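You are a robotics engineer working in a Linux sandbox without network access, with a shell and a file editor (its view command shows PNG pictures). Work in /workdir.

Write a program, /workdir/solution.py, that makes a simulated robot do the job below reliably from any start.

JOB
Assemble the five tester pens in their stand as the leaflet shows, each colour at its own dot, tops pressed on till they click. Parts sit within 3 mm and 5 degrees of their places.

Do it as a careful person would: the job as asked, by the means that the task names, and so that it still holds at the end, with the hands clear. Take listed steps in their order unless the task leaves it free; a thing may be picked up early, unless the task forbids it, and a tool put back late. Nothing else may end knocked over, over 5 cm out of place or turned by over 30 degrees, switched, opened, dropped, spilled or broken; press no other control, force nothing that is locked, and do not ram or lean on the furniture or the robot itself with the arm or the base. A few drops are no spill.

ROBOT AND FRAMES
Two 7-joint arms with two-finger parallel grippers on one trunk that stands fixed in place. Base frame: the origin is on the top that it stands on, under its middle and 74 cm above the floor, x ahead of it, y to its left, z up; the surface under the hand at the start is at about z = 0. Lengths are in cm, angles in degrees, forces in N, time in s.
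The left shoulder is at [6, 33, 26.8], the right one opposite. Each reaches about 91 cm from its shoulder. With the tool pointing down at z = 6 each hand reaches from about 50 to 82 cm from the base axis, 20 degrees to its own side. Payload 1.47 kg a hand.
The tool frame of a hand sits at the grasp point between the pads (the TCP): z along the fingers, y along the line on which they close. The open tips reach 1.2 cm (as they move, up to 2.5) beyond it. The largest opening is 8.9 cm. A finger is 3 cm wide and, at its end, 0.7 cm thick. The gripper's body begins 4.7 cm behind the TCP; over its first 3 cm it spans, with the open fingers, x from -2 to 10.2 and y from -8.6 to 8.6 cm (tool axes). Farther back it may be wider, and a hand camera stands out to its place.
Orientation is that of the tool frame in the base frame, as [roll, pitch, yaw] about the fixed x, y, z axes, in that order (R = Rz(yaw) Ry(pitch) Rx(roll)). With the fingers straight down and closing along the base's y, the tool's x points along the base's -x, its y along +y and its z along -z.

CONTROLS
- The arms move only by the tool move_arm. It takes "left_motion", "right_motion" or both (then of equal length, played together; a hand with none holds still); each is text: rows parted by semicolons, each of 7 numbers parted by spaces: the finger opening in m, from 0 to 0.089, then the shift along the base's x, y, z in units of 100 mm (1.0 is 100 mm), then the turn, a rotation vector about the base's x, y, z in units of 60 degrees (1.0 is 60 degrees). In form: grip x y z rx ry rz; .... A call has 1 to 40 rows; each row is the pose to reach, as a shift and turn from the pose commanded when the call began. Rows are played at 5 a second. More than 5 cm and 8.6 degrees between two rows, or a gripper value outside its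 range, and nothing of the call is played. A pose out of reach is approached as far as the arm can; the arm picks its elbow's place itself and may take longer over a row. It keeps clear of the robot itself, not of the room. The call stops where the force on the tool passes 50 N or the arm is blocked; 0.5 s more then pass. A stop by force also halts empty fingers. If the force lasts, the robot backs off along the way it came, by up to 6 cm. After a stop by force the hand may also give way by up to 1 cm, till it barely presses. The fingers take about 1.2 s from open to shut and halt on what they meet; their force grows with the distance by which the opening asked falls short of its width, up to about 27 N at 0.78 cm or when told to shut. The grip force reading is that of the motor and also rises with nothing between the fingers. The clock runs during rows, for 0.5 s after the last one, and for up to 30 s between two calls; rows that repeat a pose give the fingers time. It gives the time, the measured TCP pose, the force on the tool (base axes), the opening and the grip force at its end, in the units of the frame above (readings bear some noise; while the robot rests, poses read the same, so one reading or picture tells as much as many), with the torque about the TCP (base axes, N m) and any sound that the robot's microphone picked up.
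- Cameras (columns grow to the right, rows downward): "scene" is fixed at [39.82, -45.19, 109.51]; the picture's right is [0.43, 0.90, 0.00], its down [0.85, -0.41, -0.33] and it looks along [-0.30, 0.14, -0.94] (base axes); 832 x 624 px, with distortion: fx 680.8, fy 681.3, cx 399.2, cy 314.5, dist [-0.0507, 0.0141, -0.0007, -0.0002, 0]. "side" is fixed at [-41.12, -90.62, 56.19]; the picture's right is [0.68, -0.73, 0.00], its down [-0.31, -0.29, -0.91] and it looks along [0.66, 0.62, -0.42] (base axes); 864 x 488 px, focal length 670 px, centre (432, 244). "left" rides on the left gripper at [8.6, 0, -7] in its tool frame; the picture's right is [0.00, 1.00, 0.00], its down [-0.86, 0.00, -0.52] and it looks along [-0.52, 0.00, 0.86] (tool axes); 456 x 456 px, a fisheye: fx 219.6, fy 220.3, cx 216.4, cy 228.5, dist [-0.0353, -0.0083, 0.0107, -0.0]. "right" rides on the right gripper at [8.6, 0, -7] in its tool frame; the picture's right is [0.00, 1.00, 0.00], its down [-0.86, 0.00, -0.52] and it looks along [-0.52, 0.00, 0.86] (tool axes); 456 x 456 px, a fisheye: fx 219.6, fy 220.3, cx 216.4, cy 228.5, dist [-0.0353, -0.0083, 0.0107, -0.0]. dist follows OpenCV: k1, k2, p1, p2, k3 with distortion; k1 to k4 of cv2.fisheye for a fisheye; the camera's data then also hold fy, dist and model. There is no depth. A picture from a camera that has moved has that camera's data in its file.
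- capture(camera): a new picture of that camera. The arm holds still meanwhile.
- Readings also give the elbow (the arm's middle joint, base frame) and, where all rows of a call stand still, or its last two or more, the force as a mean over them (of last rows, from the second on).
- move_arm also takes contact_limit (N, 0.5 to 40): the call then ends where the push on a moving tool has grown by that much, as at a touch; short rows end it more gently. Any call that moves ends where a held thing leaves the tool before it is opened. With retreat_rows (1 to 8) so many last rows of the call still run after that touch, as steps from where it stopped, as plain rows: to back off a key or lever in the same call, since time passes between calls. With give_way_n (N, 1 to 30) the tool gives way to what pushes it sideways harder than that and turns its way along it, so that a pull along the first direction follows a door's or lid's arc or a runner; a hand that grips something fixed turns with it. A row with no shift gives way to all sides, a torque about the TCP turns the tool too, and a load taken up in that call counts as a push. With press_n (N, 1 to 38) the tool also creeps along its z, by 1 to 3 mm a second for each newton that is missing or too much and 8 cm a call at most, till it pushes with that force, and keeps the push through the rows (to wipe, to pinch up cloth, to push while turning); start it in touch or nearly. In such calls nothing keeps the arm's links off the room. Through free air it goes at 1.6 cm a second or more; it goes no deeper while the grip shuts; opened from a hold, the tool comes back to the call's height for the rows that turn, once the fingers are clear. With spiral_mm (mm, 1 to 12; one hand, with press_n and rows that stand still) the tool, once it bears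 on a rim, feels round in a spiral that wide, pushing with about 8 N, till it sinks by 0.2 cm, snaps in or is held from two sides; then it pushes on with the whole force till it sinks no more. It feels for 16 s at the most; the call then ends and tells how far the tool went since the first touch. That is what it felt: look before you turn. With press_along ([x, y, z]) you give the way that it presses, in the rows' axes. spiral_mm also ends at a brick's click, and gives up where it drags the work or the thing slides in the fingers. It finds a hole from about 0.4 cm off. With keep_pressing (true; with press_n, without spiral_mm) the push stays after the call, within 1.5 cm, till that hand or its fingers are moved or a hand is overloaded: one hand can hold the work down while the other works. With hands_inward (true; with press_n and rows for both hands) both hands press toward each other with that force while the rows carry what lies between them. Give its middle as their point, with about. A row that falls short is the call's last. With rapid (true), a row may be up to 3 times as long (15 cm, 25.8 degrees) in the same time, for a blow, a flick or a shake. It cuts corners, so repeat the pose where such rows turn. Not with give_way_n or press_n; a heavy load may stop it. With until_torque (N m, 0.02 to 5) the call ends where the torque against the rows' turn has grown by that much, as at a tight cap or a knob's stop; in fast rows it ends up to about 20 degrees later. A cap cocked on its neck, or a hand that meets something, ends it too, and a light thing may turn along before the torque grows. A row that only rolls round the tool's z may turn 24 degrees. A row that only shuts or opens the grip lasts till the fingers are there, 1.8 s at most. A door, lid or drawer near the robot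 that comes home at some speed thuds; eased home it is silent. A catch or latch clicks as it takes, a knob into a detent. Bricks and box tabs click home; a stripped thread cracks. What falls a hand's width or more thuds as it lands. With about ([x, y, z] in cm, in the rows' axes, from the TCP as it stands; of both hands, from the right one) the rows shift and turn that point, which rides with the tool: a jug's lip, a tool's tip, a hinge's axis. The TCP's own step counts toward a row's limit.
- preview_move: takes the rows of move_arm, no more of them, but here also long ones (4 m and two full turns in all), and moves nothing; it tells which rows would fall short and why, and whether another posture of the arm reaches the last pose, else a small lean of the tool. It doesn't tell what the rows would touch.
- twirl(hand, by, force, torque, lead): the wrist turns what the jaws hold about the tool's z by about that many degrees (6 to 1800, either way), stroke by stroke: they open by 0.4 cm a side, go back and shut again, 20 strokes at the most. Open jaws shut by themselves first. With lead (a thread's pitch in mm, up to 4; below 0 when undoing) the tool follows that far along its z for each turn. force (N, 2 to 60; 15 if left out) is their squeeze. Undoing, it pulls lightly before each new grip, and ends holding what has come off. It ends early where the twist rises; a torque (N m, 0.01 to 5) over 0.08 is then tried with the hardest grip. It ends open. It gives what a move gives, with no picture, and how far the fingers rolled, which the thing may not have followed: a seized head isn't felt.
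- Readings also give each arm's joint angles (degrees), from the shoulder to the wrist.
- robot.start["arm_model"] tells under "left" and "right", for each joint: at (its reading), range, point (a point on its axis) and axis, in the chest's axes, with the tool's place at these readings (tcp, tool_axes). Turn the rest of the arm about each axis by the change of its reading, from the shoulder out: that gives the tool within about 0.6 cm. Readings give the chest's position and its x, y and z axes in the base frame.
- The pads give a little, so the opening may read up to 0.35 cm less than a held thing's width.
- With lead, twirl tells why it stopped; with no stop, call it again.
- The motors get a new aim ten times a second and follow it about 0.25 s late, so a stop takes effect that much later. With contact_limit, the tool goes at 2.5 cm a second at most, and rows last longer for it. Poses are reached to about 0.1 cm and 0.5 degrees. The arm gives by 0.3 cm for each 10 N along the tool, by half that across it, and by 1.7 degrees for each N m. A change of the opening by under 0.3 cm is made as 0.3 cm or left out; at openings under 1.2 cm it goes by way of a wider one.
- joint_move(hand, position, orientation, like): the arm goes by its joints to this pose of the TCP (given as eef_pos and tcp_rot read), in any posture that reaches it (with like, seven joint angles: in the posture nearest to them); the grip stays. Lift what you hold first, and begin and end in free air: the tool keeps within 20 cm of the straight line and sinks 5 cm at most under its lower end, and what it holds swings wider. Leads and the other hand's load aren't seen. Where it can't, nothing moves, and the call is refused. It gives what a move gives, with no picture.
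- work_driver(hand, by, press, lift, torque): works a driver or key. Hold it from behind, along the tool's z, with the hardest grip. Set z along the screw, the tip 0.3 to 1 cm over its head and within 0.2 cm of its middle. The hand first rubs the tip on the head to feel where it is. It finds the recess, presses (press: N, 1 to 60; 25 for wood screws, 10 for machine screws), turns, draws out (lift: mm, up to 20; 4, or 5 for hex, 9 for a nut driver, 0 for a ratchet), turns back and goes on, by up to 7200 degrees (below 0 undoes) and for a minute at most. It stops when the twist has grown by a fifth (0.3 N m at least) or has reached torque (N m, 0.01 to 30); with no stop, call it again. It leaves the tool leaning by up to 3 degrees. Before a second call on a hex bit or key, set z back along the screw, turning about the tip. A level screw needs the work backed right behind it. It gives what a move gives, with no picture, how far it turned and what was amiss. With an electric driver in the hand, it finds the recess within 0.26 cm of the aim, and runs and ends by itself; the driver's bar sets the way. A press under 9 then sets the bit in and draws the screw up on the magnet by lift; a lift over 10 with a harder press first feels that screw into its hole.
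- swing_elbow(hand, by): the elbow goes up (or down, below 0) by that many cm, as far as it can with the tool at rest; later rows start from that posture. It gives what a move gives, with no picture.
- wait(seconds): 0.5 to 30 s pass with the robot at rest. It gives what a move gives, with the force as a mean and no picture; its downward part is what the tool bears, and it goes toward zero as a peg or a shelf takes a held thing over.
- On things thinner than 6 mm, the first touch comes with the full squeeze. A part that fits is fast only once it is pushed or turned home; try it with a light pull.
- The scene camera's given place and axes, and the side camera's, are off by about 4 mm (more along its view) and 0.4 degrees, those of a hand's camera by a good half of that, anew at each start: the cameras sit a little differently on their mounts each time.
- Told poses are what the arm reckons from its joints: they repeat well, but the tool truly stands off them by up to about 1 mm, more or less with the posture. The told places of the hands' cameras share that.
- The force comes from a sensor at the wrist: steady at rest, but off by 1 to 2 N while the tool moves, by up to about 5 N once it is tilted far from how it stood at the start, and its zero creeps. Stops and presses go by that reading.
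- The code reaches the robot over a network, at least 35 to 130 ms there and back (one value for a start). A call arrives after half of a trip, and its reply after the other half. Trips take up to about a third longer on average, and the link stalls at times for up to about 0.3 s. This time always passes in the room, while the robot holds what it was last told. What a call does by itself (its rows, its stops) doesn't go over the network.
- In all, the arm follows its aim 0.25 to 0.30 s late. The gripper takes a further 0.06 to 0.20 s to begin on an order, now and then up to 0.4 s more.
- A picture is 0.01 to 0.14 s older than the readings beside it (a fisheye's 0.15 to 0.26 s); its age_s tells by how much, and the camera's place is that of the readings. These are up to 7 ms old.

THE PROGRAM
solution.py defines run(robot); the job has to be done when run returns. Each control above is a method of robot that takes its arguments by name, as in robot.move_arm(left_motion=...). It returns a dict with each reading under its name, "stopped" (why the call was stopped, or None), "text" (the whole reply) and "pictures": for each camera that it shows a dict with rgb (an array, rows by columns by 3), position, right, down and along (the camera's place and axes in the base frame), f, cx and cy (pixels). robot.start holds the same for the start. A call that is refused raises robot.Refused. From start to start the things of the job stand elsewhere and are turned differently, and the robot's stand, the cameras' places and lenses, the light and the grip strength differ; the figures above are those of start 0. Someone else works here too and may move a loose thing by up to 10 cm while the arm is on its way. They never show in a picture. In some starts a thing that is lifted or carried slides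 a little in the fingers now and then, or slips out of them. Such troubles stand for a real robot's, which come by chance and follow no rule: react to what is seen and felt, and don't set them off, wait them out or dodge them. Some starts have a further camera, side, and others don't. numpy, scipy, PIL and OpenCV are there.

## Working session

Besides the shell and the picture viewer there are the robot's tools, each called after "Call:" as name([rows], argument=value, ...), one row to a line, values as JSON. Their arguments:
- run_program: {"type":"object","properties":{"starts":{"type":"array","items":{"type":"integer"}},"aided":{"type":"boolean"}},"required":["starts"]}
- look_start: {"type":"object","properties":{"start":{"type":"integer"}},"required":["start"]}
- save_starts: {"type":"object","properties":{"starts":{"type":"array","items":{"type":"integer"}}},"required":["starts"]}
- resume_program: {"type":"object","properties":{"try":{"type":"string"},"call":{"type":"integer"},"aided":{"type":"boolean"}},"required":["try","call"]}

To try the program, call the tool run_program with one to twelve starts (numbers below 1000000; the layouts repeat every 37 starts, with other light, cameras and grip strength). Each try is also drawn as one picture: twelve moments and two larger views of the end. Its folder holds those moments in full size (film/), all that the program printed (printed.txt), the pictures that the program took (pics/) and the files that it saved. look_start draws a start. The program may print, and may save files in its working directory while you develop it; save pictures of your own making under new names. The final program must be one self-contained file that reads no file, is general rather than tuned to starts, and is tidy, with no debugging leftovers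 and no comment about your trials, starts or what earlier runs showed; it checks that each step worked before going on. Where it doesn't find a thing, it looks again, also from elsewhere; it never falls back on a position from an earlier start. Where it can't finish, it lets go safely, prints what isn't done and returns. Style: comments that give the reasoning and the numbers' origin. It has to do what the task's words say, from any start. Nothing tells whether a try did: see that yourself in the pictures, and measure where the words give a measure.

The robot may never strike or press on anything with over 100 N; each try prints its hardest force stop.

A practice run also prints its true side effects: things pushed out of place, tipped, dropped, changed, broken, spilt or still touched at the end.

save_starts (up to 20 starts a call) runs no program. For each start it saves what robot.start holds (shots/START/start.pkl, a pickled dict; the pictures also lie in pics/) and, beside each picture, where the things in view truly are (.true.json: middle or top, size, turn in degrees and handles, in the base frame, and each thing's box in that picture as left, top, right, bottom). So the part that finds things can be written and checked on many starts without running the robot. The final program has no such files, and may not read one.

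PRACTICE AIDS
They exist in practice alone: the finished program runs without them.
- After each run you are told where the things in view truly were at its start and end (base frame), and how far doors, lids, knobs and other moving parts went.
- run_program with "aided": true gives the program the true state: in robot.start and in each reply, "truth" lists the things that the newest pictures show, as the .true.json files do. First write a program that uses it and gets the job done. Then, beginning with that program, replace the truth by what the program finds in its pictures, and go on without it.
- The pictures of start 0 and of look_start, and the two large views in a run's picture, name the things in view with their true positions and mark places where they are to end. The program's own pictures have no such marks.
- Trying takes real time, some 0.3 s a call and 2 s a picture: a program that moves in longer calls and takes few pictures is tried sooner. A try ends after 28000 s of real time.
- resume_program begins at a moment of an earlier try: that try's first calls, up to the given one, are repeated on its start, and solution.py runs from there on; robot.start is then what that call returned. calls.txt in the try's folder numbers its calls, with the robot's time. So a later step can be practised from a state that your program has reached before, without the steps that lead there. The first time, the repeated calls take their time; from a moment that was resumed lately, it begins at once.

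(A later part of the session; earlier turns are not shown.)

Call:
run_program(starts=[573,575,576,577,578,579,581,582,584,585,586,589])

```text
start 573: the program ran to its end; ended at 1081 s after 651 calls; force stops 0; side effects: none; picture: runs/068_start573/film.png
truly, at the start (base frame, cm): black pen barrel middle [26.9, 7.4, 2.7], turned -90.0 degrees; bare black refill middle [30.5, -36.4, 6.6], turned -90.0 degrees; blue pen barrel middle [26.9, 20.0, 2.7], turned -90.0 degrees; bare blue refill middle [30.5, -48.8, 6.6], turned -90.0 degrees; red pen barrel middle [26.9, 11.6, 2.7], turned -90.0 degrees; bare red refill middle [30.5, -40.4, 6.6], turned -90.0 degrees; green pen barrel middle [26.9, 3.2, 2.7], turned -90.0 degrees; bare green refill middle [30.5, -32.2, 6.6], turned -90.0 degrees; orange pen barrel middle [26.9, 15.8, 2.7], turned -90.0 degrees; bare orange refill middle [30.5, -44.7, 6.6], turned -90.0 degrees; black pen top middle [26.7, -39.8, 1.5], turned -24.0 degrees; blue pen top middle [20.0, -43.1, 1.5], turned -3.0 degrees; red pen top middle [21.4, -52.3, 1.5], turned 48.0 degrees; green pen top middle [22.6, -32.1, 3.5], turned -90.0 degrees; orange pen top middle [22.6, -36.3, 3.5], turned -90.0 degrees; tester pen leaflet middle [50.4, -22.9, 13.3], turned -87.0 degrees
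truly, at the end (base frame, cm): black pen barrel middle [26.6, -6.0, 7.4], turned -159.0 degrees; bare black refill middle [26.7, -6.0, 6.9], turned -56.0 degrees; blue pen barrel middle [26.6, -10.3, 7.4], turned -157.0 degrees; bare blue refill middle [26.6, -10.3, 6.9], turned -168.0 degrees; red pen barrel middle [26.5, -14.5, 7.4], turned -113.0 degrees; bare red refill middle [26.5, -14.4, 6.9], turned -56.0 degrees; green pen barrel middle [26.6, -18.6, 7.4], turned -114.0 degrees; bare green refill middle [26.5, -18.6, 6.9], turned -58.0 degrees; orange pen barrel middle [26.7, -22.9, 7.4], turned 157.0 degrees; bare orange refill middle [26.7, -22.8, 6.9], turned -35.0 degrees; black pen top middle [26.6, -6.0, 14.3], turned 79.0 degrees; blue pen top middle [26.6, -10.3, 14.3], turned 85.0 degrees; green pen top middle [26.6, -18.6, 14.3], turned -77.0 degrees; orange pen top middle [26.7, -22.9, 14.3], turned -118.0 degrees
Setback: the fingers closed to 0.4 cm on the red top
All five pens are assembled.

start 575: the program ran to its end; ended at 1125 s after 663 calls; force stops 0; side effects: none; picture: runs/068_start575/film.png
truly, at the start (base frame, cm): black pen barrel middle [26.9, 7.4, 2.7], turned -90.0 degrees; bare black refill middle [30.5, -36.4, 6.6], turned -90.0 degrees; blue pen barrel middle [26.9, 20.0, 2.7], turned -90.0 degrees; bare blue refill middle [30.5, -48.8, 6.6], turned -90.0 degrees; red pen barrel middle [26.9, 11.6, 2.7], turned -90.0 degrees; bare red refill middle [30.5, -40.4, 6.6], turned -90.0 degrees; green pen barrel middle [26.9, 3.2, 2.7], turned -90.0 degrees; bare green refill middle [30.5, -32.2, 6.6], turned -90.0 degrees; orange pen barrel middle [26.9, 15.8, 2.7], turned -90.0 degrees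; bare orange refill middle [30.5, -44.7, 6.6], turned -90.0 degrees; black pen top middle [22.6, -40.5, 3.5], turned -90.0 degrees; blue pen top middle [26.1, -44.1, 1.5], turned 12.0 degrees; red pen top middle [27.1, -47.9, 1.5], turned 57.0 degrees; green pen top middle [22.6, -32.1, 3.5], turned -90.0 degrees; orange pen top middle [22.6, -36.3, 3.5], turned -90.0 degrees; tester pen leaflet middle [53.9, -7.3, 13.3], turned -87.0 degrees
truly, at the end (base frame, cm): black pen barrel middle [26.6, -6.0, 7.4], turned -158.0 degrees; bare black refill middle [26.6, -6.0, 6.9], turned -57.0 degrees; blue pen barrel middle [26.7, -10.4, 7.4], turned -159.0 degrees; bare blue refill middle [26.7, -10.4, 6.9], turned -32.0 degrees; red pen barrel middle [26.6, -14.5, 7.4], turned -111.0 degrees; bare red refill middle [26.6, -14.5, 6.9], turned -55.0 degrees; green pen barrel middle [26.7, -18.7, 7.4], turned -113.0 degrees; bare green refill middle [26.7, -18.7, 6.9], turned -64.0 degrees; orange pen barrel middle [26.6, -22.8, 7.4], turned -158.0 degrees; bare orange refill middle [26.6, -22.8, 6.9], turned -35.0 degrees; black pen top middle [26.6, -6.0, 14.3], turned -90.0 degrees; blue pen top middle [26.7, -10.4, 14.3], turned -122.0 degrees; red pen top middle [26.6, -14.5, 14.3], turned 4.0 degrees; green pen top middle [26.7, -18.7, 14.3], turned -43.0 degrees; orange pen top middle [26.6, -22.8, 14.3], turned -1.0 degrees
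All five pens are assembled.

start 576: the program ran to its end; ended at 1085 s after 628 calls; force stops 0; side effects: none; picture: runs/068_start576/film.png
truly, at the start (base frame, cm): black pen barrel middle [21.9, 17.4, 2.7], turned -90.0 degrees; bare black refill middle [25.5, -26.4, 6.6], turned -90.0 degrees; blue pen barrel middle [21.9, 30.0, 2.7], turned -90.0 degrees; bare blue refill middle [25.5, -38.8, 6.6], turned -90.0 degrees; red pen barrel middle [21.9, 21.6, 2.7], turned -90.0 degrees; bare red refill middle [25.5, -30.4, 6.6], turned -90.0 degrees; green pen barrel middle [21.9, 13.2, 2.7], turned -90.0 degrees; bare green refill middle [25.5, -22.2, 6.6], turned -90.0 degrees; orange pen barrel middle [21.9, 25.8, 2.7], turned -90.0 degrees; bare orange refill middle [25.5, -34.7, 6.6], turned -90.0 degrees; black pen top middle [17.6, -30.5, 3.5], turned -90.0 degrees; blue pen top middle [22.2, -36.0, 1.5], turned -41.0 degrees; red pen top middle [18.6, -50.0, 0.6], turned -83.0 degrees; green pen top middle [14.2, -19.4, 1.5], turned -158.0 degrees; orange pen top middle [17.6, -26.3, 3.5], turned -90.0 degrees; tester pen leaflet middle [46.9, -1.3, 13.3], turned -85.0 degrees
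truly, at the end (base frame, cm): black pen barrel middle [21.7, 4.0, 7.4], turned 112.0 degrees; bare black refill middle [21.6, 4.0, 6.9], turned -82.0 degrees; blue pen barrel middle [21.5, -0.3, 7.4], turned 127.0 degrees; bare blue refill middle [21.5, -0.3, 6.9], turned -36.0 degrees; red pen barrel middle [21.5, -4.5, 7.4], turned 113.0 degrees; bare red refill middle [21.5, -4.5, 6.9], turned -56.0 degrees; green pen barrel middle [21.7, -8.7, 7.4], turned 119.0 degrees; bare green refill middle [21.7, -8.7, 6.9], turned -95.0 degrees; orange pen barrel middle [21.6, -12.9, 7.4], turned 115.0 degrees; bare orange refill middle [21.6, -12.9, 6.9], turned -53.0 degrees; black pen top middle [21.7, 4.0, 14.3], turned -140.0 degrees; blue pen top middle [21.5, -0.3, 14.3], turned -27.0 degrees; red pen top middle [21.5, -4.5, 14.3], turned 136.0 degrees; green pen top middle [21.7, -8.7, 14.3], turned -145.0 degrees; orange pen top middle [21.6, -12.9, 14.3], turned -70.0 degrees
All five pens are assembled.

start 577: the program ran to its end; ended at 1388 s after 958 calls; force stops 0; side effects: pen top blue on the floor; picture: runs/068_start577/film.png
truly, at the start (base frame, cm): black pen barrel middle [31.9, 27.4, 2.7], turned -90.0 degrees; bare black refill middle [35.5, -16.3, 6.6], turned -90.0 degrees; blue pen barrel middle [31.9, 40.0, 2.7], turned -90.0 degrees; bare blue refill middle [35.5, -28.8, 6.6], turned -90.0 degrees; red pen barrel middle [31.9, 31.6, 2.7], turned -90.0 degrees; bare red refill middle [35.5, -20.4, 6.6], turned -90.0 degrees; green pen barrel middle [31.9, 23.2, 2.7], turned -90.0 degrees; bare green refill middle [35.5, -12.1, 6.6], turned -90.0 degrees; orange pen barrel middle [31.9, 35.8, 2.7], turned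 -90.0 degrees; bare orange refill middle [35.5, -24.6, 6.6], turned -90.0 degrees; black pen top middle [24.9, -20.4, 1.5], turned -3.0 degrees; blue pen top middle [24.7, -26.1, 1.5], turned -24.0 degrees; red pen top middle [30.4, -30.7, 1.5], turned -30.0 degrees; green pen top middle [27.6, -12.1, 3.5], turned -90.0 degrees; orange pen top middle [27.6, -16.3, 3.5], turned -90.0 degrees; tester pen leaflet middle [53.7, 2.6, 13.3], turned -94.0 degrees
truly, at the end (base frame, cm): black pen barrel middle [31.6, 13.9, 7.4], turned -93.0 degrees; bare black refill middle [31.6, 14.0, 6.9], turned -55.0 degrees; blue pen barrel middle [31.6, 9.7, 7.4], turned -118.0 degrees; bare blue refill middle [31.7, 9.8, 6.9], turned -17.0 degrees; red pen barrel middle [31.7, 5.4, 7.4], turned -69.0 degrees; bare red refill middle [31.6, 5.5, 6.9], turned -76.0 degrees; green pen barrel middle [31.6, 1.3, 7.4], turned -112.0 degrees; bare green refill middle [31.6, 1.3, 6.9], turned -79.0 degrees; orange pen barrel middle [31.6, -2.9, 7.4], turned -107.0 degrees; bare orange refill middle [31.6, -2.8, 6.9], turned -27.0 degrees; black pen top middle [31.6, 13.9, 14.3], turned -173.0 degrees; blue pen top middle [-25.3, -24.1, -73.4], turned -172.0 degrees; red pen top middle [31.7, 5.4, 14.3], turned 160.0 degrees; green pen top middle [31.6, 1.3, 14.3], turned -55.0 degrees; orange pen top middle [31.6, -2.9, 14.3], turned -48.0 degrees
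Setback: the left arm was stopped on its way
Setback: the blue top slipped from the fingers
Setback: the blue top is not to be seen
Setback: the blue top is not to be seen
Setback: the blue top is not to be seen
Not known to sit right: blue top

start 578: the program ran to its end; ended at 1019 s after 574 calls; force stops 0; side effects: none; picture: runs/068_start578/film.png
truly, at the start (base frame, cm): black pen barrel middle [21.9, 27.4, 2.7], turned -90.0 degrees; bare black refill middle [25.5, -16.3, 6.6], turned -90.0 degrees; blue pen barrel middle [21.9, 40.0, 2.7], turned -90.0 degrees; bare blue refill middle [25.5, -28.8, 6.6], turned -90.0 degrees; red pen barrel middle [21.9, 31.6, 2.7], turned -90.0 degrees; bare red refill middle [25.5, -20.4, 6.6], turned -90.0 degrees; green pen barrel middle [21.9, 23.2, 2.7], turned -90.0 degrees; bare green refill middle [25.5, -12.1, 6.6], turned -90.0 degrees; orange pen barrel middle [21.9, 35.8, 2.7], turned -90.0 degrees; bare orange refill middle [25.5, -24.6, 6.6], turned -90.0 degrees; black pen top middle [20.7, -19.2, 1.5], turned 7.0 degrees; blue pen top middle [22.7, -24.5, 1.5], turned -23.0 degrees; red pen top middle [19.8, -31.8, 1.5], turned -94.0 degrees; green pen top middle [17.6, -12.1, 3.5], turned -90.0 degrees; orange pen top middle [17.6, -16.3, 3.5], turned -90.0 degrees; tester pen leaflet middle [46.5, 6.5, 13.3], turned -87.0 degrees
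truly, at the end (base frame, cm): black pen barrel middle [21.6, 13.8, 7.4], turned 110.0 degrees; bare black refill middle [21.6, 13.9, 6.9], turned -87.0 degrees; blue pen barrel middle [21.5, 9.7, 7.4], turned 111.0 degrees; bare blue refill middle [21.5, 9.7, 6.9], turned -66.0 degrees; red pen barrel middle [21.6, 5.5, 7.4], turned 118.0 degrees; bare red refill middle [21.6, 5.5, 6.9], turned -75.0 degrees; green pen barrel middle [21.6, 1.3, 7.4], turned 155.0 degrees; bare green refill middle [21.6, 1.4, 6.9], turned -83.0 degrees; orange pen barrel middle [21.6, -3.0, 7.4], turned 115.0 degrees; bare orange refill middle [21.6, -3.0, 6.9], turned -99.0 degrees; black pen top middle [21.6, 13.8, 14.3], turned 45.0 degrees; blue pen top middle [21.5, 9.7, 14.3], turned 163.0 degrees; red pen top middle [21.6, 5.5, 14.3], turned 83.0 degrees; green pen top middle [21.6, 1.3, 14.3], turned -92.0 degrees; orange pen top middle [21.6, -3.0, 14.3], turned 141.0 degrees
All five pens are assembled.

start 579: the program ran to its end; ended at 1043 s after 607 calls; force stops 0; side effects: none; picture: runs/068_start579/film.png
truly, at the start (base frame, cm): black pen barrel middle [21.9, 27.4, 2.7], turned -90.0 degrees; bare black refill middle [25.5, -16.3, 6.6], turned -90.0 degrees; blue pen barrel middle [21.9, 40.0, 2.7], turned -90.0 degrees; bare blue refill middle [25.5, -28.8, 6.6], turned -90.0 degrees; red pen barrel middle [21.9, 31.6, 2.7], turned -90.0 degrees; bare red refill middle [25.5, -20.4, 6.6], turned -90.0 degrees; green pen barrel middle [21.9, 23.2, 2.7], turned -90.0 degrees; bare green refill middle [25.5, -12.1, 6.6], turned -90.0 degrees; orange pen barrel middle [21.9, 35.8, 2.7], turned -90.0 degrees; bare orange refill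 middle [25.5, -24.6, 6.6], turned -90.0 degrees; black pen top middle [20.2, -20.6, 1.5], turned -22.0 degrees; blue pen top middle [22.8, -26.2, 1.5], turned -57.0 degrees; red pen top middle [21.7, -30.0, 1.5], turned 171.0 degrees; green pen top middle [17.6, -12.1, 3.5], turned -90.0 degrees; orange pen top middle [17.6, -16.3, 3.5], turned -90.0 degrees; tester pen leaflet middle [45.9, 6.4, 13.3], turned -84.0 degrees
truly, at the end (base frame, cm): black pen barrel middle [21.6, 14.0, 7.4], turned 157.0 degrees; bare black refill middle [21.6, 13.9, 6.9], turned -80.0 degrees; blue pen barrel middle [21.5, 9.8, 7.4], turned 114.0 degrees; bare blue refill middle [21.5, 9.8, 6.9], turned -69.0 degrees; red pen barrel middle [21.6, 5.5, 7.4], turned 130.0 degrees; bare red refill middle [21.5, 5.4, 6.9], turned -83.0 degrees; green pen barrel middle [21.6, 1.3, 7.4], turned 114.0 degrees; bare green refill middle [21.6, 1.4, 6.9], turned -84.0 degrees; orange pen barrel middle [21.6, -2.9, 7.4], turned 113.0 degrees; bare orange refill middle [21.6, -2.8, 6.9], turned -78.0 degrees; black pen top middle [21.6, 14.0, 14.3], turned 16.0 degrees; blue pen top middle [21.5, 9.8, 14.3], turned -48.0 degrees; red pen top middle [21.6, 5.5, 14.3], turned 61.0 degrees; green pen top middle [21.6, 1.3, 14.3], turned -93.0 degrees; orange pen top middle [21.6, -2.9, 14.3], turned -144.0 degrees
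All five pens are assembled.

start 581: the program ran to its end; ended at 1220 s after 698 calls; force stops 0; side effects: none; picture: runs/068_start581/film.png
truly, at the start (base frame, cm): black pen barrel middle [26.9, 7.4, 2.7], turned -90.0 degrees; bare black refill middle [30.5, -36.4, 6.6], turned -90.0 degrees; blue pen barrel middle [26.9, 20.0, 2.7], turned -90.0 degrees; bare blue refill middle [30.5, -48.8, 6.6], turned -90.0 degrees; red pen barrel middle [26.9, 11.6, 2.7], turned -90.0 degrees; bare red refill middle [30.5, -40.4, 6.6], turned -90.0 degrees; green pen barrel middle [26.9, 3.2, 2.7], turned -90.0 degrees; bare green refill middle [30.5, -32.2, 6.6], turned -90.0 degrees; orange pen barrel middle [26.9, 15.8, 2.7], turned -90.0 degrees; bare orange refill middle [30.5, -44.7, 6.6], turned -90.0 degrees; black pen top middle [22.6, -40.5, 3.5], turned -90.0 degrees; blue pen top middle [22.6, -44.7, 3.5], turned -90.0 degrees; red pen top middle [32.0, -56.4, 0.6], turned 105.0 degrees; green pen top middle [22.6, -32.1, 3.5], turned -90.0 degrees; orange pen top middle [26.8, -37.6, 1.5], turned 153.0 degrees; tester pen leaflet middle [51.0, -4.8, 13.3], turned -95.0 degrees
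truly, at the end (base frame, cm): black pen barrel middle [26.6, -6.1, 7.4], turned -151.0 degrees; bare black refill middle [26.6, -6.0, 6.9], turned -81.0 degrees; blue pen barrel middle [26.6, -10.4, 7.4], turned -161.0 degrees; bare blue refill middle [26.6, -10.4, 6.9], turned -34.0 degrees; red pen barrel middle [26.6, -14.6, 7.4], turned -160.0 degrees; bare red refill middle [26.6, -14.6, 6.9], turned -104.0 degrees; green pen barrel middle [26.6, -18.7, 7.4], turned -155.0 degrees; bare green refill middle [26.6, -18.8, 6.9], turned -77.0 degrees; orange pen barrel middle [26.6, -23.0, 7.4], turned -161.0 degrees; bare orange refill middle [26.6, -23.0, 6.9], turned 31.0 degrees; black pen top middle [26.6, -6.1, 14.3], turned -141.0 degrees; blue pen top middle [26.6, -10.4, 14.3], turned -156.0 degrees; red pen top middle [26.6, -14.6, 14.3], turned 81.0 degrees; green pen top middle [26.6, -18.7, 14.3], turned -84.0 degrees; orange pen top middle [26.6, -23.0, 14.3], turned -64.0 degrees
Setback: the orange refill found no way in
All five pens are assembled.

start 582: the program ran to its end; ended at 875 s after 525 calls; force stops 0; side effects: none; picture: runs/068_start582/film.png
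truly, at the start (base frame, cm): black pen barrel middle [26.9, 2.4, 2.7], turned -90.0 degrees; bare black refill middle [30.5, -41.3, 6.6], turned -90.0 degrees; blue pen barrel middle [26.9, 15.0, 2.7], turned -90.0 degrees; bare blue refill middle [30.5, -53.8, 6.6], turned -90.0 degrees; red pen barrel middle [26.9, 6.6, 2.7], turned -90.0 degrees; bare red refill middle [30.5, -45.4, 6.6], turned -90.0 degrees; green pen barrel middle [26.9, -1.8, 2.7], turned -90.0 degrees; bare green refill middle [30.5, -37.1, 6.6], turned -90.0 degrees; orange pen barrel middle [26.9, 10.8, 2.7], turned -90.0 degrees; bare orange refill middle [30.5, -49.6, 6.6], turned -90.0 degrees; black pen top middle [25.3, -45.7, 1.5], turned 13.0 degrees; blue pen top middle [22.6, -49.7, 3.5], turned -90.0 degrees; red pen top middle [19.2, -61.1, 0.6], turned -69.0 degrees; green pen top middle [22.6, -37.1, 3.5], turned -90.0 degrees; orange pen top middle [22.6, -41.3, 3.5], turned -90.0 degrees; tester pen leaflet middle [50.4, -19.7, 13.3], turned -93.0 degrees
truly, at the end (base frame, cm): black pen barrel middle [26.7, -11.1, 7.4], turned -157.0 degrees; bare black refill middle [26.7, -11.2, 6.9], turned -55.0 degrees; blue pen barrel middle [26.6, -15.3, 7.4], turned -114.0 degrees; bare blue refill middle [26.6, -15.3, 6.9], turned -36.0 degrees; red pen barrel middle [26.6, -19.6, 7.4], turned -140.0 degrees; bare red refill middle [26.6, -19.5, 6.9], turned -120.0 degrees; green pen barrel middle [26.5, -23.6, 7.4], turned -149.0 degrees; bare green refill middle [26.6, -23.6, 6.9], turned -71.0 degrees; orange pen barrel middle [26.6, -28.0, 7.4], turned -157.0 degrees; bare orange refill middle [26.7, -28.0, 6.9], turned -59.0 degrees; black pen top middle [26.7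, -11.1, 14.3], turned 158.0 degrees; blue pen top middle [26.6, -15.3, 14.3], turned -97.0 degrees; red pen top middle [26.6, -19.6, 14.3], turned 11.0 degrees; green pen top middle [26.5, -23.6, 14.3], turned -76.0 degrees; orange pen top middle [26.6, -28.0, 14.3], turned -71.0 degrees
All five pens are assembled.

start 584: the program ran to its end; ended at 1676 s after 1135 calls; force stops 0; side effects: none; picture: runs/068_start584/film.png
truly, at the start (base frame, cm): black pen barrel middle [31.9, 27.4, 2.7], turned -90.0 degrees; bare black refill middle [35.5, -16.3, 6.6], turned -90.0 degrees; blue pen barrel middle [31.9, 40.0, 2.7], turned -90.0 degrees; bare blue refill middle [35.5, -28.8, 6.6], turned -90.0 degrees; red pen barrel middle [31.9, 31.6, 2.7], turned -90.0 degrees; bare red refill middle [35.5, -20.4, 6.6], turned -90.0 degrees; green pen barrel middle [31.9, 23.2, 2.7], turned -90.0 degrees; bare green refill middle [35.5, -12.1, 6.6], turned -90.0 degrees; orange pen barrel middle [31.9, 35.8, 2.7], turned -90.0 degrees; bare orange refill middle [35.5, -24.6, 6.6], turned -90.0 degrees; black pen top middle [31.2, -18.1, 1.5], turned -41.0 degrees; blue pen top middle [25.0, -25.7, 1.5], turned -3.0 degrees; red pen top middle [24.3, -29.4, 1.5], turned -38.0 degrees; green pen top middle [27.6, -12.1, 3.5], turned -90.0 degrees; orange pen top middle [24.9, -13.7, 1.5], turned 2.0 degrees; tester pen leaflet middle [53.5, 10.8, 13.3], turned -87.0 degrees
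truly, at the end (base frame, cm): black pen barrel middle [31.6, 13.9, 7.4], turned -59.0 degrees; bare black refill middle [31.6, 13.9, 6.9], turned -48.0 degrees; blue pen barrel middle [31.7, 9.7, 7.4], turned -113.0 degrees; bare blue refill middle [31.7, 9.7, 6.9], turned -14.0 degrees; red pen barrel middle [31.5, 5.6, 7.4], turned -113.0 degrees; bare red refill middle [31.5, 5.6, 6.9], turned -61.0 degrees; green pen barrel middle [31.6, 1.3, 7.4], turned -112.0 degrees; bare green refill middle [31.6, 1.3, 6.9], turned -78.0 degrees; orange pen barrel middle [31.5, -2.9, 7.4], turned -113.0 degrees; bare orange refill middle [31.5, -2.9, 6.9], turned -27.0 degrees; black pen top middle [31.6, 13.9, 14.3], turned 12.0 degrees; blue pen top middle [23.4, 23.5, 1.5], turned 92.0 degrees; red pen top middle [31.5, 5.6, 14.3], turned -168.0 degrees; green pen top middle [31.6, 1.3, 14.3], turned -51.0 degrees; orange pen top middle [31.5, -2.9, 14.3], turned -51.0 degrees
truly, parts that move: door lever turns from 0 (shut) to 40 (open) degrees: -0 at the start, -0 to -0 on the way, -0 at the end
Setback: the blue top is not to be seen
Setback: the blue top is not to be seen
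Setback: the blue top is not to be seen
Setback: the fingers missed the black top
Not known to sit right: blue top

start 585: the program ran to its end; ended at 1341 s after 803 calls; force stops 0; side effects: none; picture: runs/068_start585/film.png
truly, at the start (base frame, cm): black pen barrel middle [26.9, 7.4, 2.7], turned -90.0 degrees; bare black refill middle [30.5, -36.3, 6.6], turned -90.0 degrees; blue pen barrel middle [26.9, 20.0, 2.7], turned -90.0 degrees; bare blue refill middle [30.5, -48.8, 6.6], turned -90.0 degrees; red pen barrel middle [26.9, 11.6, 2.7], turned -90.0 degrees; bare red refill middle [30.5, -40.4, 6.6], turned -90.0 degrees; green pen barrel middle [26.9, 3.2, 2.7], turned -90.0 degrees; bare green refill middle [30.5, -32.1, 6.6], turned -90.0 degrees; orange pen barrel middle [26.9, 15.8, 2.7], turned -90.0 degrees; bare orange refill middle [30.5, -44.6, 6.6], turned -90.0 degrees; black pen top middle [27.7, -41.9, 1.5], turned -22.0 degrees; blue pen top middle [28.0, -45.1, 1.5], turned -14.0 degrees; red pen top middle [25.3, -52.3, 1.5], turned 72.0 degrees; green pen top middle [22.6, -32.1, 3.5], turned -90.0 degrees; orange pen top middle [19.9, -36.7, 1.5], turned -11.0 degrees; tester pen leaflet middle [48.8, -5.3, 13.3], turned -88.0 degrees
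truly, at the end (base frame, cm): black pen barrel middle [28.3, -6.1, 7.4], turned -153.0 degrees; bare black refill middle [28.3, -6.1, 6.9], turned -51.0 degrees; blue pen barrel middle [28.5, -10.3, 7.4], turned -154.0 degrees; bare blue refill middle [28.5, -10.3, 6.9], turned -30.0 degrees; red pen barrel middle [28.8, -14.4, 7.4], turned -115.0 degrees; bare red refill middle [28.8, -14.4, 6.9], turned -38.0 degrees; green pen barrel middle [29.1, -18.6, 7.4], turned -153.0 degrees; bare green refill middle [29.1, -18.6, 6.9], turned -74.0 degrees; orange pen barrel middle [29.4, -22.8, 7.4], turned -155.0 degrees; bare orange refill middle [29.4, -22.8, 6.9], turned -122.0 degrees; black pen top middle [28.3, -6.1, 14.3], turned 155.0 degrees; blue pen top middle [28.5, -10.3, 14.3], turned 161.0 degrees; red pen top middle [28.8, -14.4, 14.3], turned 94.0 degrees; green pen top middle [29.1, -18.6, 14.3], turned -81.0 degrees; orange pen top middle [29.4, -22.8, 14.3], turned 100.0 degrees
solution.py:880: RuntimeWarning: invalid value encountered in divide
  seen['spot'] = ramp(rgb.min(2) / cv2.dilate(cv2.blur(rgb.min(2), (3, 3)), np.ones((17, 17))), 0.85, 0.45)
Setback: the orange top slipped from the fingers
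All five pens are assembled.

start 586: the program ran to its end; ended at 906 s after 525 calls; force stops 0; side effects: none; picture: runs/068_start586/film.png
truly, at the start (base frame, cm): black pen barrel middle [21.9, 27.4, 2.7], turned -90.0 degrees; bare black refill middle [25.5, -16.3, 6.6], turned -90.0 degrees; blue pen barrel middle [21.9, 40.0, 2.7], turned -90.0 degrees; bare blue refill middle [25.5, -28.8, 6.6], turned -90.0 degrees; red pen barrel middle [21.9, 31.6, 2.7], turned -90.0 degrees; bare red refill middle [25.5, -20.4, 6.6], turned -90.0 degrees; green pen barrel middle [21.9, 23.2, 2.7], turned -90.0 degrees; bare green refill middle [25.5, -12.1, 6.6], turned -90.0 degrees; orange pen barrel middle [21.9, 35.8, 2.7], turned -90.0 degrees; bare orange refill middle [25.5, -24.6, 6.6], turned -90.0 degrees; black pen top middle [17.6, -20.5, 3.5], turned -90.0 degrees; blue pen top middle [22.0, -22.3, 1.5], turned 48.0 degrees; red pen top middle [24.9, -32.2, 1.5], turned 78.0 degrees; green pen top middle [17.6, -12.1, 3.5], turned -90.0 degrees; orange pen top middle [17.6, -16.3, 3.5], turned -90.0 degrees; tester pen leaflet middle [45.6, 3.5, 13.3], turned -90.0 degrees
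truly, at the end (base frame, cm): black pen barrel middle [21.6, 13.9, 7.4], turned 113.0 degrees; bare black refill middle [21.6, 13.9, 6.9], turned -83.0 degrees; blue pen barrel middle [21.7, 9.7, 7.4], turned 113.0 degrees; bare blue refill middle [21.6, 9.7, 6.9], turned -79.0 degrees; red pen barrel middle [21.5, 5.4, 7.4], turned 113.0 degrees; bare red refill middle [21.5, 5.4, 6.9], turned -79.0 degrees; green pen barrel middle [21.7, 1.4, 7.4], turned 158.0 degrees; bare green refill middle [21.6, 1.4, 6.9], turned -79.0 degrees; orange pen barrel middle [21.6, -2.9, 7.4], turned 113.0 degrees; bare orange refill middle [21.6, -2.9, 6.9], turned -73.0 degrees; black pen top middle [21.6, 13.9, 14.3], turned -72.0 degrees; blue pen top middle [21.7, 9.7, 14.3], turned -180.0 degrees; red pen top middle [21.5, 5.4, 14.3], turned -157.0 degrees; green pen top middle [21.7, 1.4, 14.3], turned -78.0 degrees; orange pen top middle [21.6, -2.9, 14.3], turned -78.0 degrees
All five pens are assembled.

start 589: the program ran to its end; ended at 1032 s after 601 calls; force stops 0; side effects: none; picture: runs/068_start589/film.png
truly, at the start (base frame, cm): black pen barrel middle [21.9, 7.4, 2.7], turned -90.0 degrees; bare black refill middle [25.5, -36.4, 6.6], turned -90.0 degrees; blue pen barrel middle [21.9, 20.0, 2.7], turned -90.0 degrees; bare blue refill middle [25.5, -48.8, 6.6], turned -90.0 degrees; red pen barrel middle [21.9, 11.6, 2.7], turned -90.0 degrees; bare red refill middle [25.5, -40.4, 6.6], turned -90.0 degrees; green pen barrel middle [21.9, 3.2, 2.7], turned -90.0 degrees; bare green refill middle [25.5, -32.2, 6.6], turned -90.0 degrees; orange pen barrel middle [21.9, 15.8, 2.7], turned -90.0 degrees; bare orange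 refill middle [25.5, -44.7, 6.6], turned -90.0 degrees; black pen top middle [17.6, -40.5, 3.5], turned -90.0 degrees; blue pen top middle [22.6, -47.1, 1.5], turned -24.0 degrees; red pen top middle [14.9, -52.8, 1.5], turned 52.0 degrees; green pen top middle [17.6, -32.1, 3.5], turned -90.0 degrees; orange pen top middle [17.6, -36.3, 3.5], turned -90.0 degrees; sign post middle [9.8, -86.7, 7.0], turned -90.0 degrees
truly, at the end (base frame, cm): black pen barrel middle [21.6, -6.1, 7.4], turned 121.0 degrees; bare black refill middle [21.6, -6.1, 6.9], turned -29.0 degrees; blue pen barrel middle [21.6, -10.4, 7.4], turned 112.0 degrees; bare blue refill middle [21.6, -10.4, 6.9], turned -87.0 degrees; red pen barrel middle [21.5, -14.5, 7.4], turned 116.0 degrees; bare red refill middle [21.5, -14.5, 6.9], turned -58.0 degrees; green pen barrel middle [21.6, -18.7, 7.4], turned 112.0 degrees; bare green refill middle [21.7, -18.7, 6.9], turned -34.0 degrees; orange pen barrel middle [21.6, -22.9, 7.4], turned 114.0 degrees; bare orange refill middle [21.6, -22.9, 6.9], turned -33.0 degrees; black pen top middle [21.6, -6.1, 14.3], turned -166.0 degrees; blue pen top middle [21.6, -10.4, 14.3], turned -160.0 degrees; red pen top middle [21.5, -14.5, 14.3], turned -175.0 degrees; green pen top middle [21.6, -18.7, 14.3], turned -115.0 degrees; orange pen top middle [21.6, -22.9, 14.3], turned -97.0 degrees
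All five pens are assembled.
```

```bash
cd /workdir && md5sum solution.py final_a.py && wc -l src/*.py && ls -d *068* 2>/dev/null; ls | head -100
```

```text
f99f338a383193f2afbd102585742b6c  solution.py
f99f338a383193f2afbd102585742b6c  final_a.py
    18 src/00_head.py
   102 src/10_geometry.py
   133 src/20_body.py
   218 src/30_motion.py
    49 src/40_parts.py
   105 src/45_kit.py
   190 src/50_holds.py
   405 src/60_seeing.py
   286 src/70_bench.py
   256 src/80_handling.py
   251 src/85_job.py
     9 src/90_run.py
  2022 total
__pycache__
a.txt
aid.py
b.txt
build.sh
cal.pkl
chk.py
data.py
dbg.py
dir.pkl
e1.py
e2.py
e3.py
e4.py
e5.py
e6.py
ed.py
exp.py
exp_collect.py
final_a.py
fix.pkl
inj.py
inj2.py
job0.py
k0.py
kin0.py
lib0.py
o0.pkl
o0.txt
o1.pkl
o1.txt
off.py
pics
res.sh
res2.sh
runs
saved.py
shots
solution.py
src
src_026
src_039
src_044
src_047
src_050
src_054
src_058
src_063
st.py
start0
t1.py
t10.py
t11.py
t12.py
t13.py
t14.py
t15.py
t16.py
t17.py
t18.py
t19.py
t2.py
t20.py
t21.py
t22.py
t23.py
t24.py
t25.py
t26.py
t27.py
t28.py
t29.py
t3.py
t30.py
t31.py
t32.py
t33.py
t34.py
t35.py
t4.py
t40.py
t41.py
t42.py
t43.py
t44.py
t45.py
t46.py
t47.py
t48.py
t49.py
t5.py
t50.py
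t51.py
t52.py
t53.py
t54.py
t55.py
t56.py
t57.py
t6.py
```

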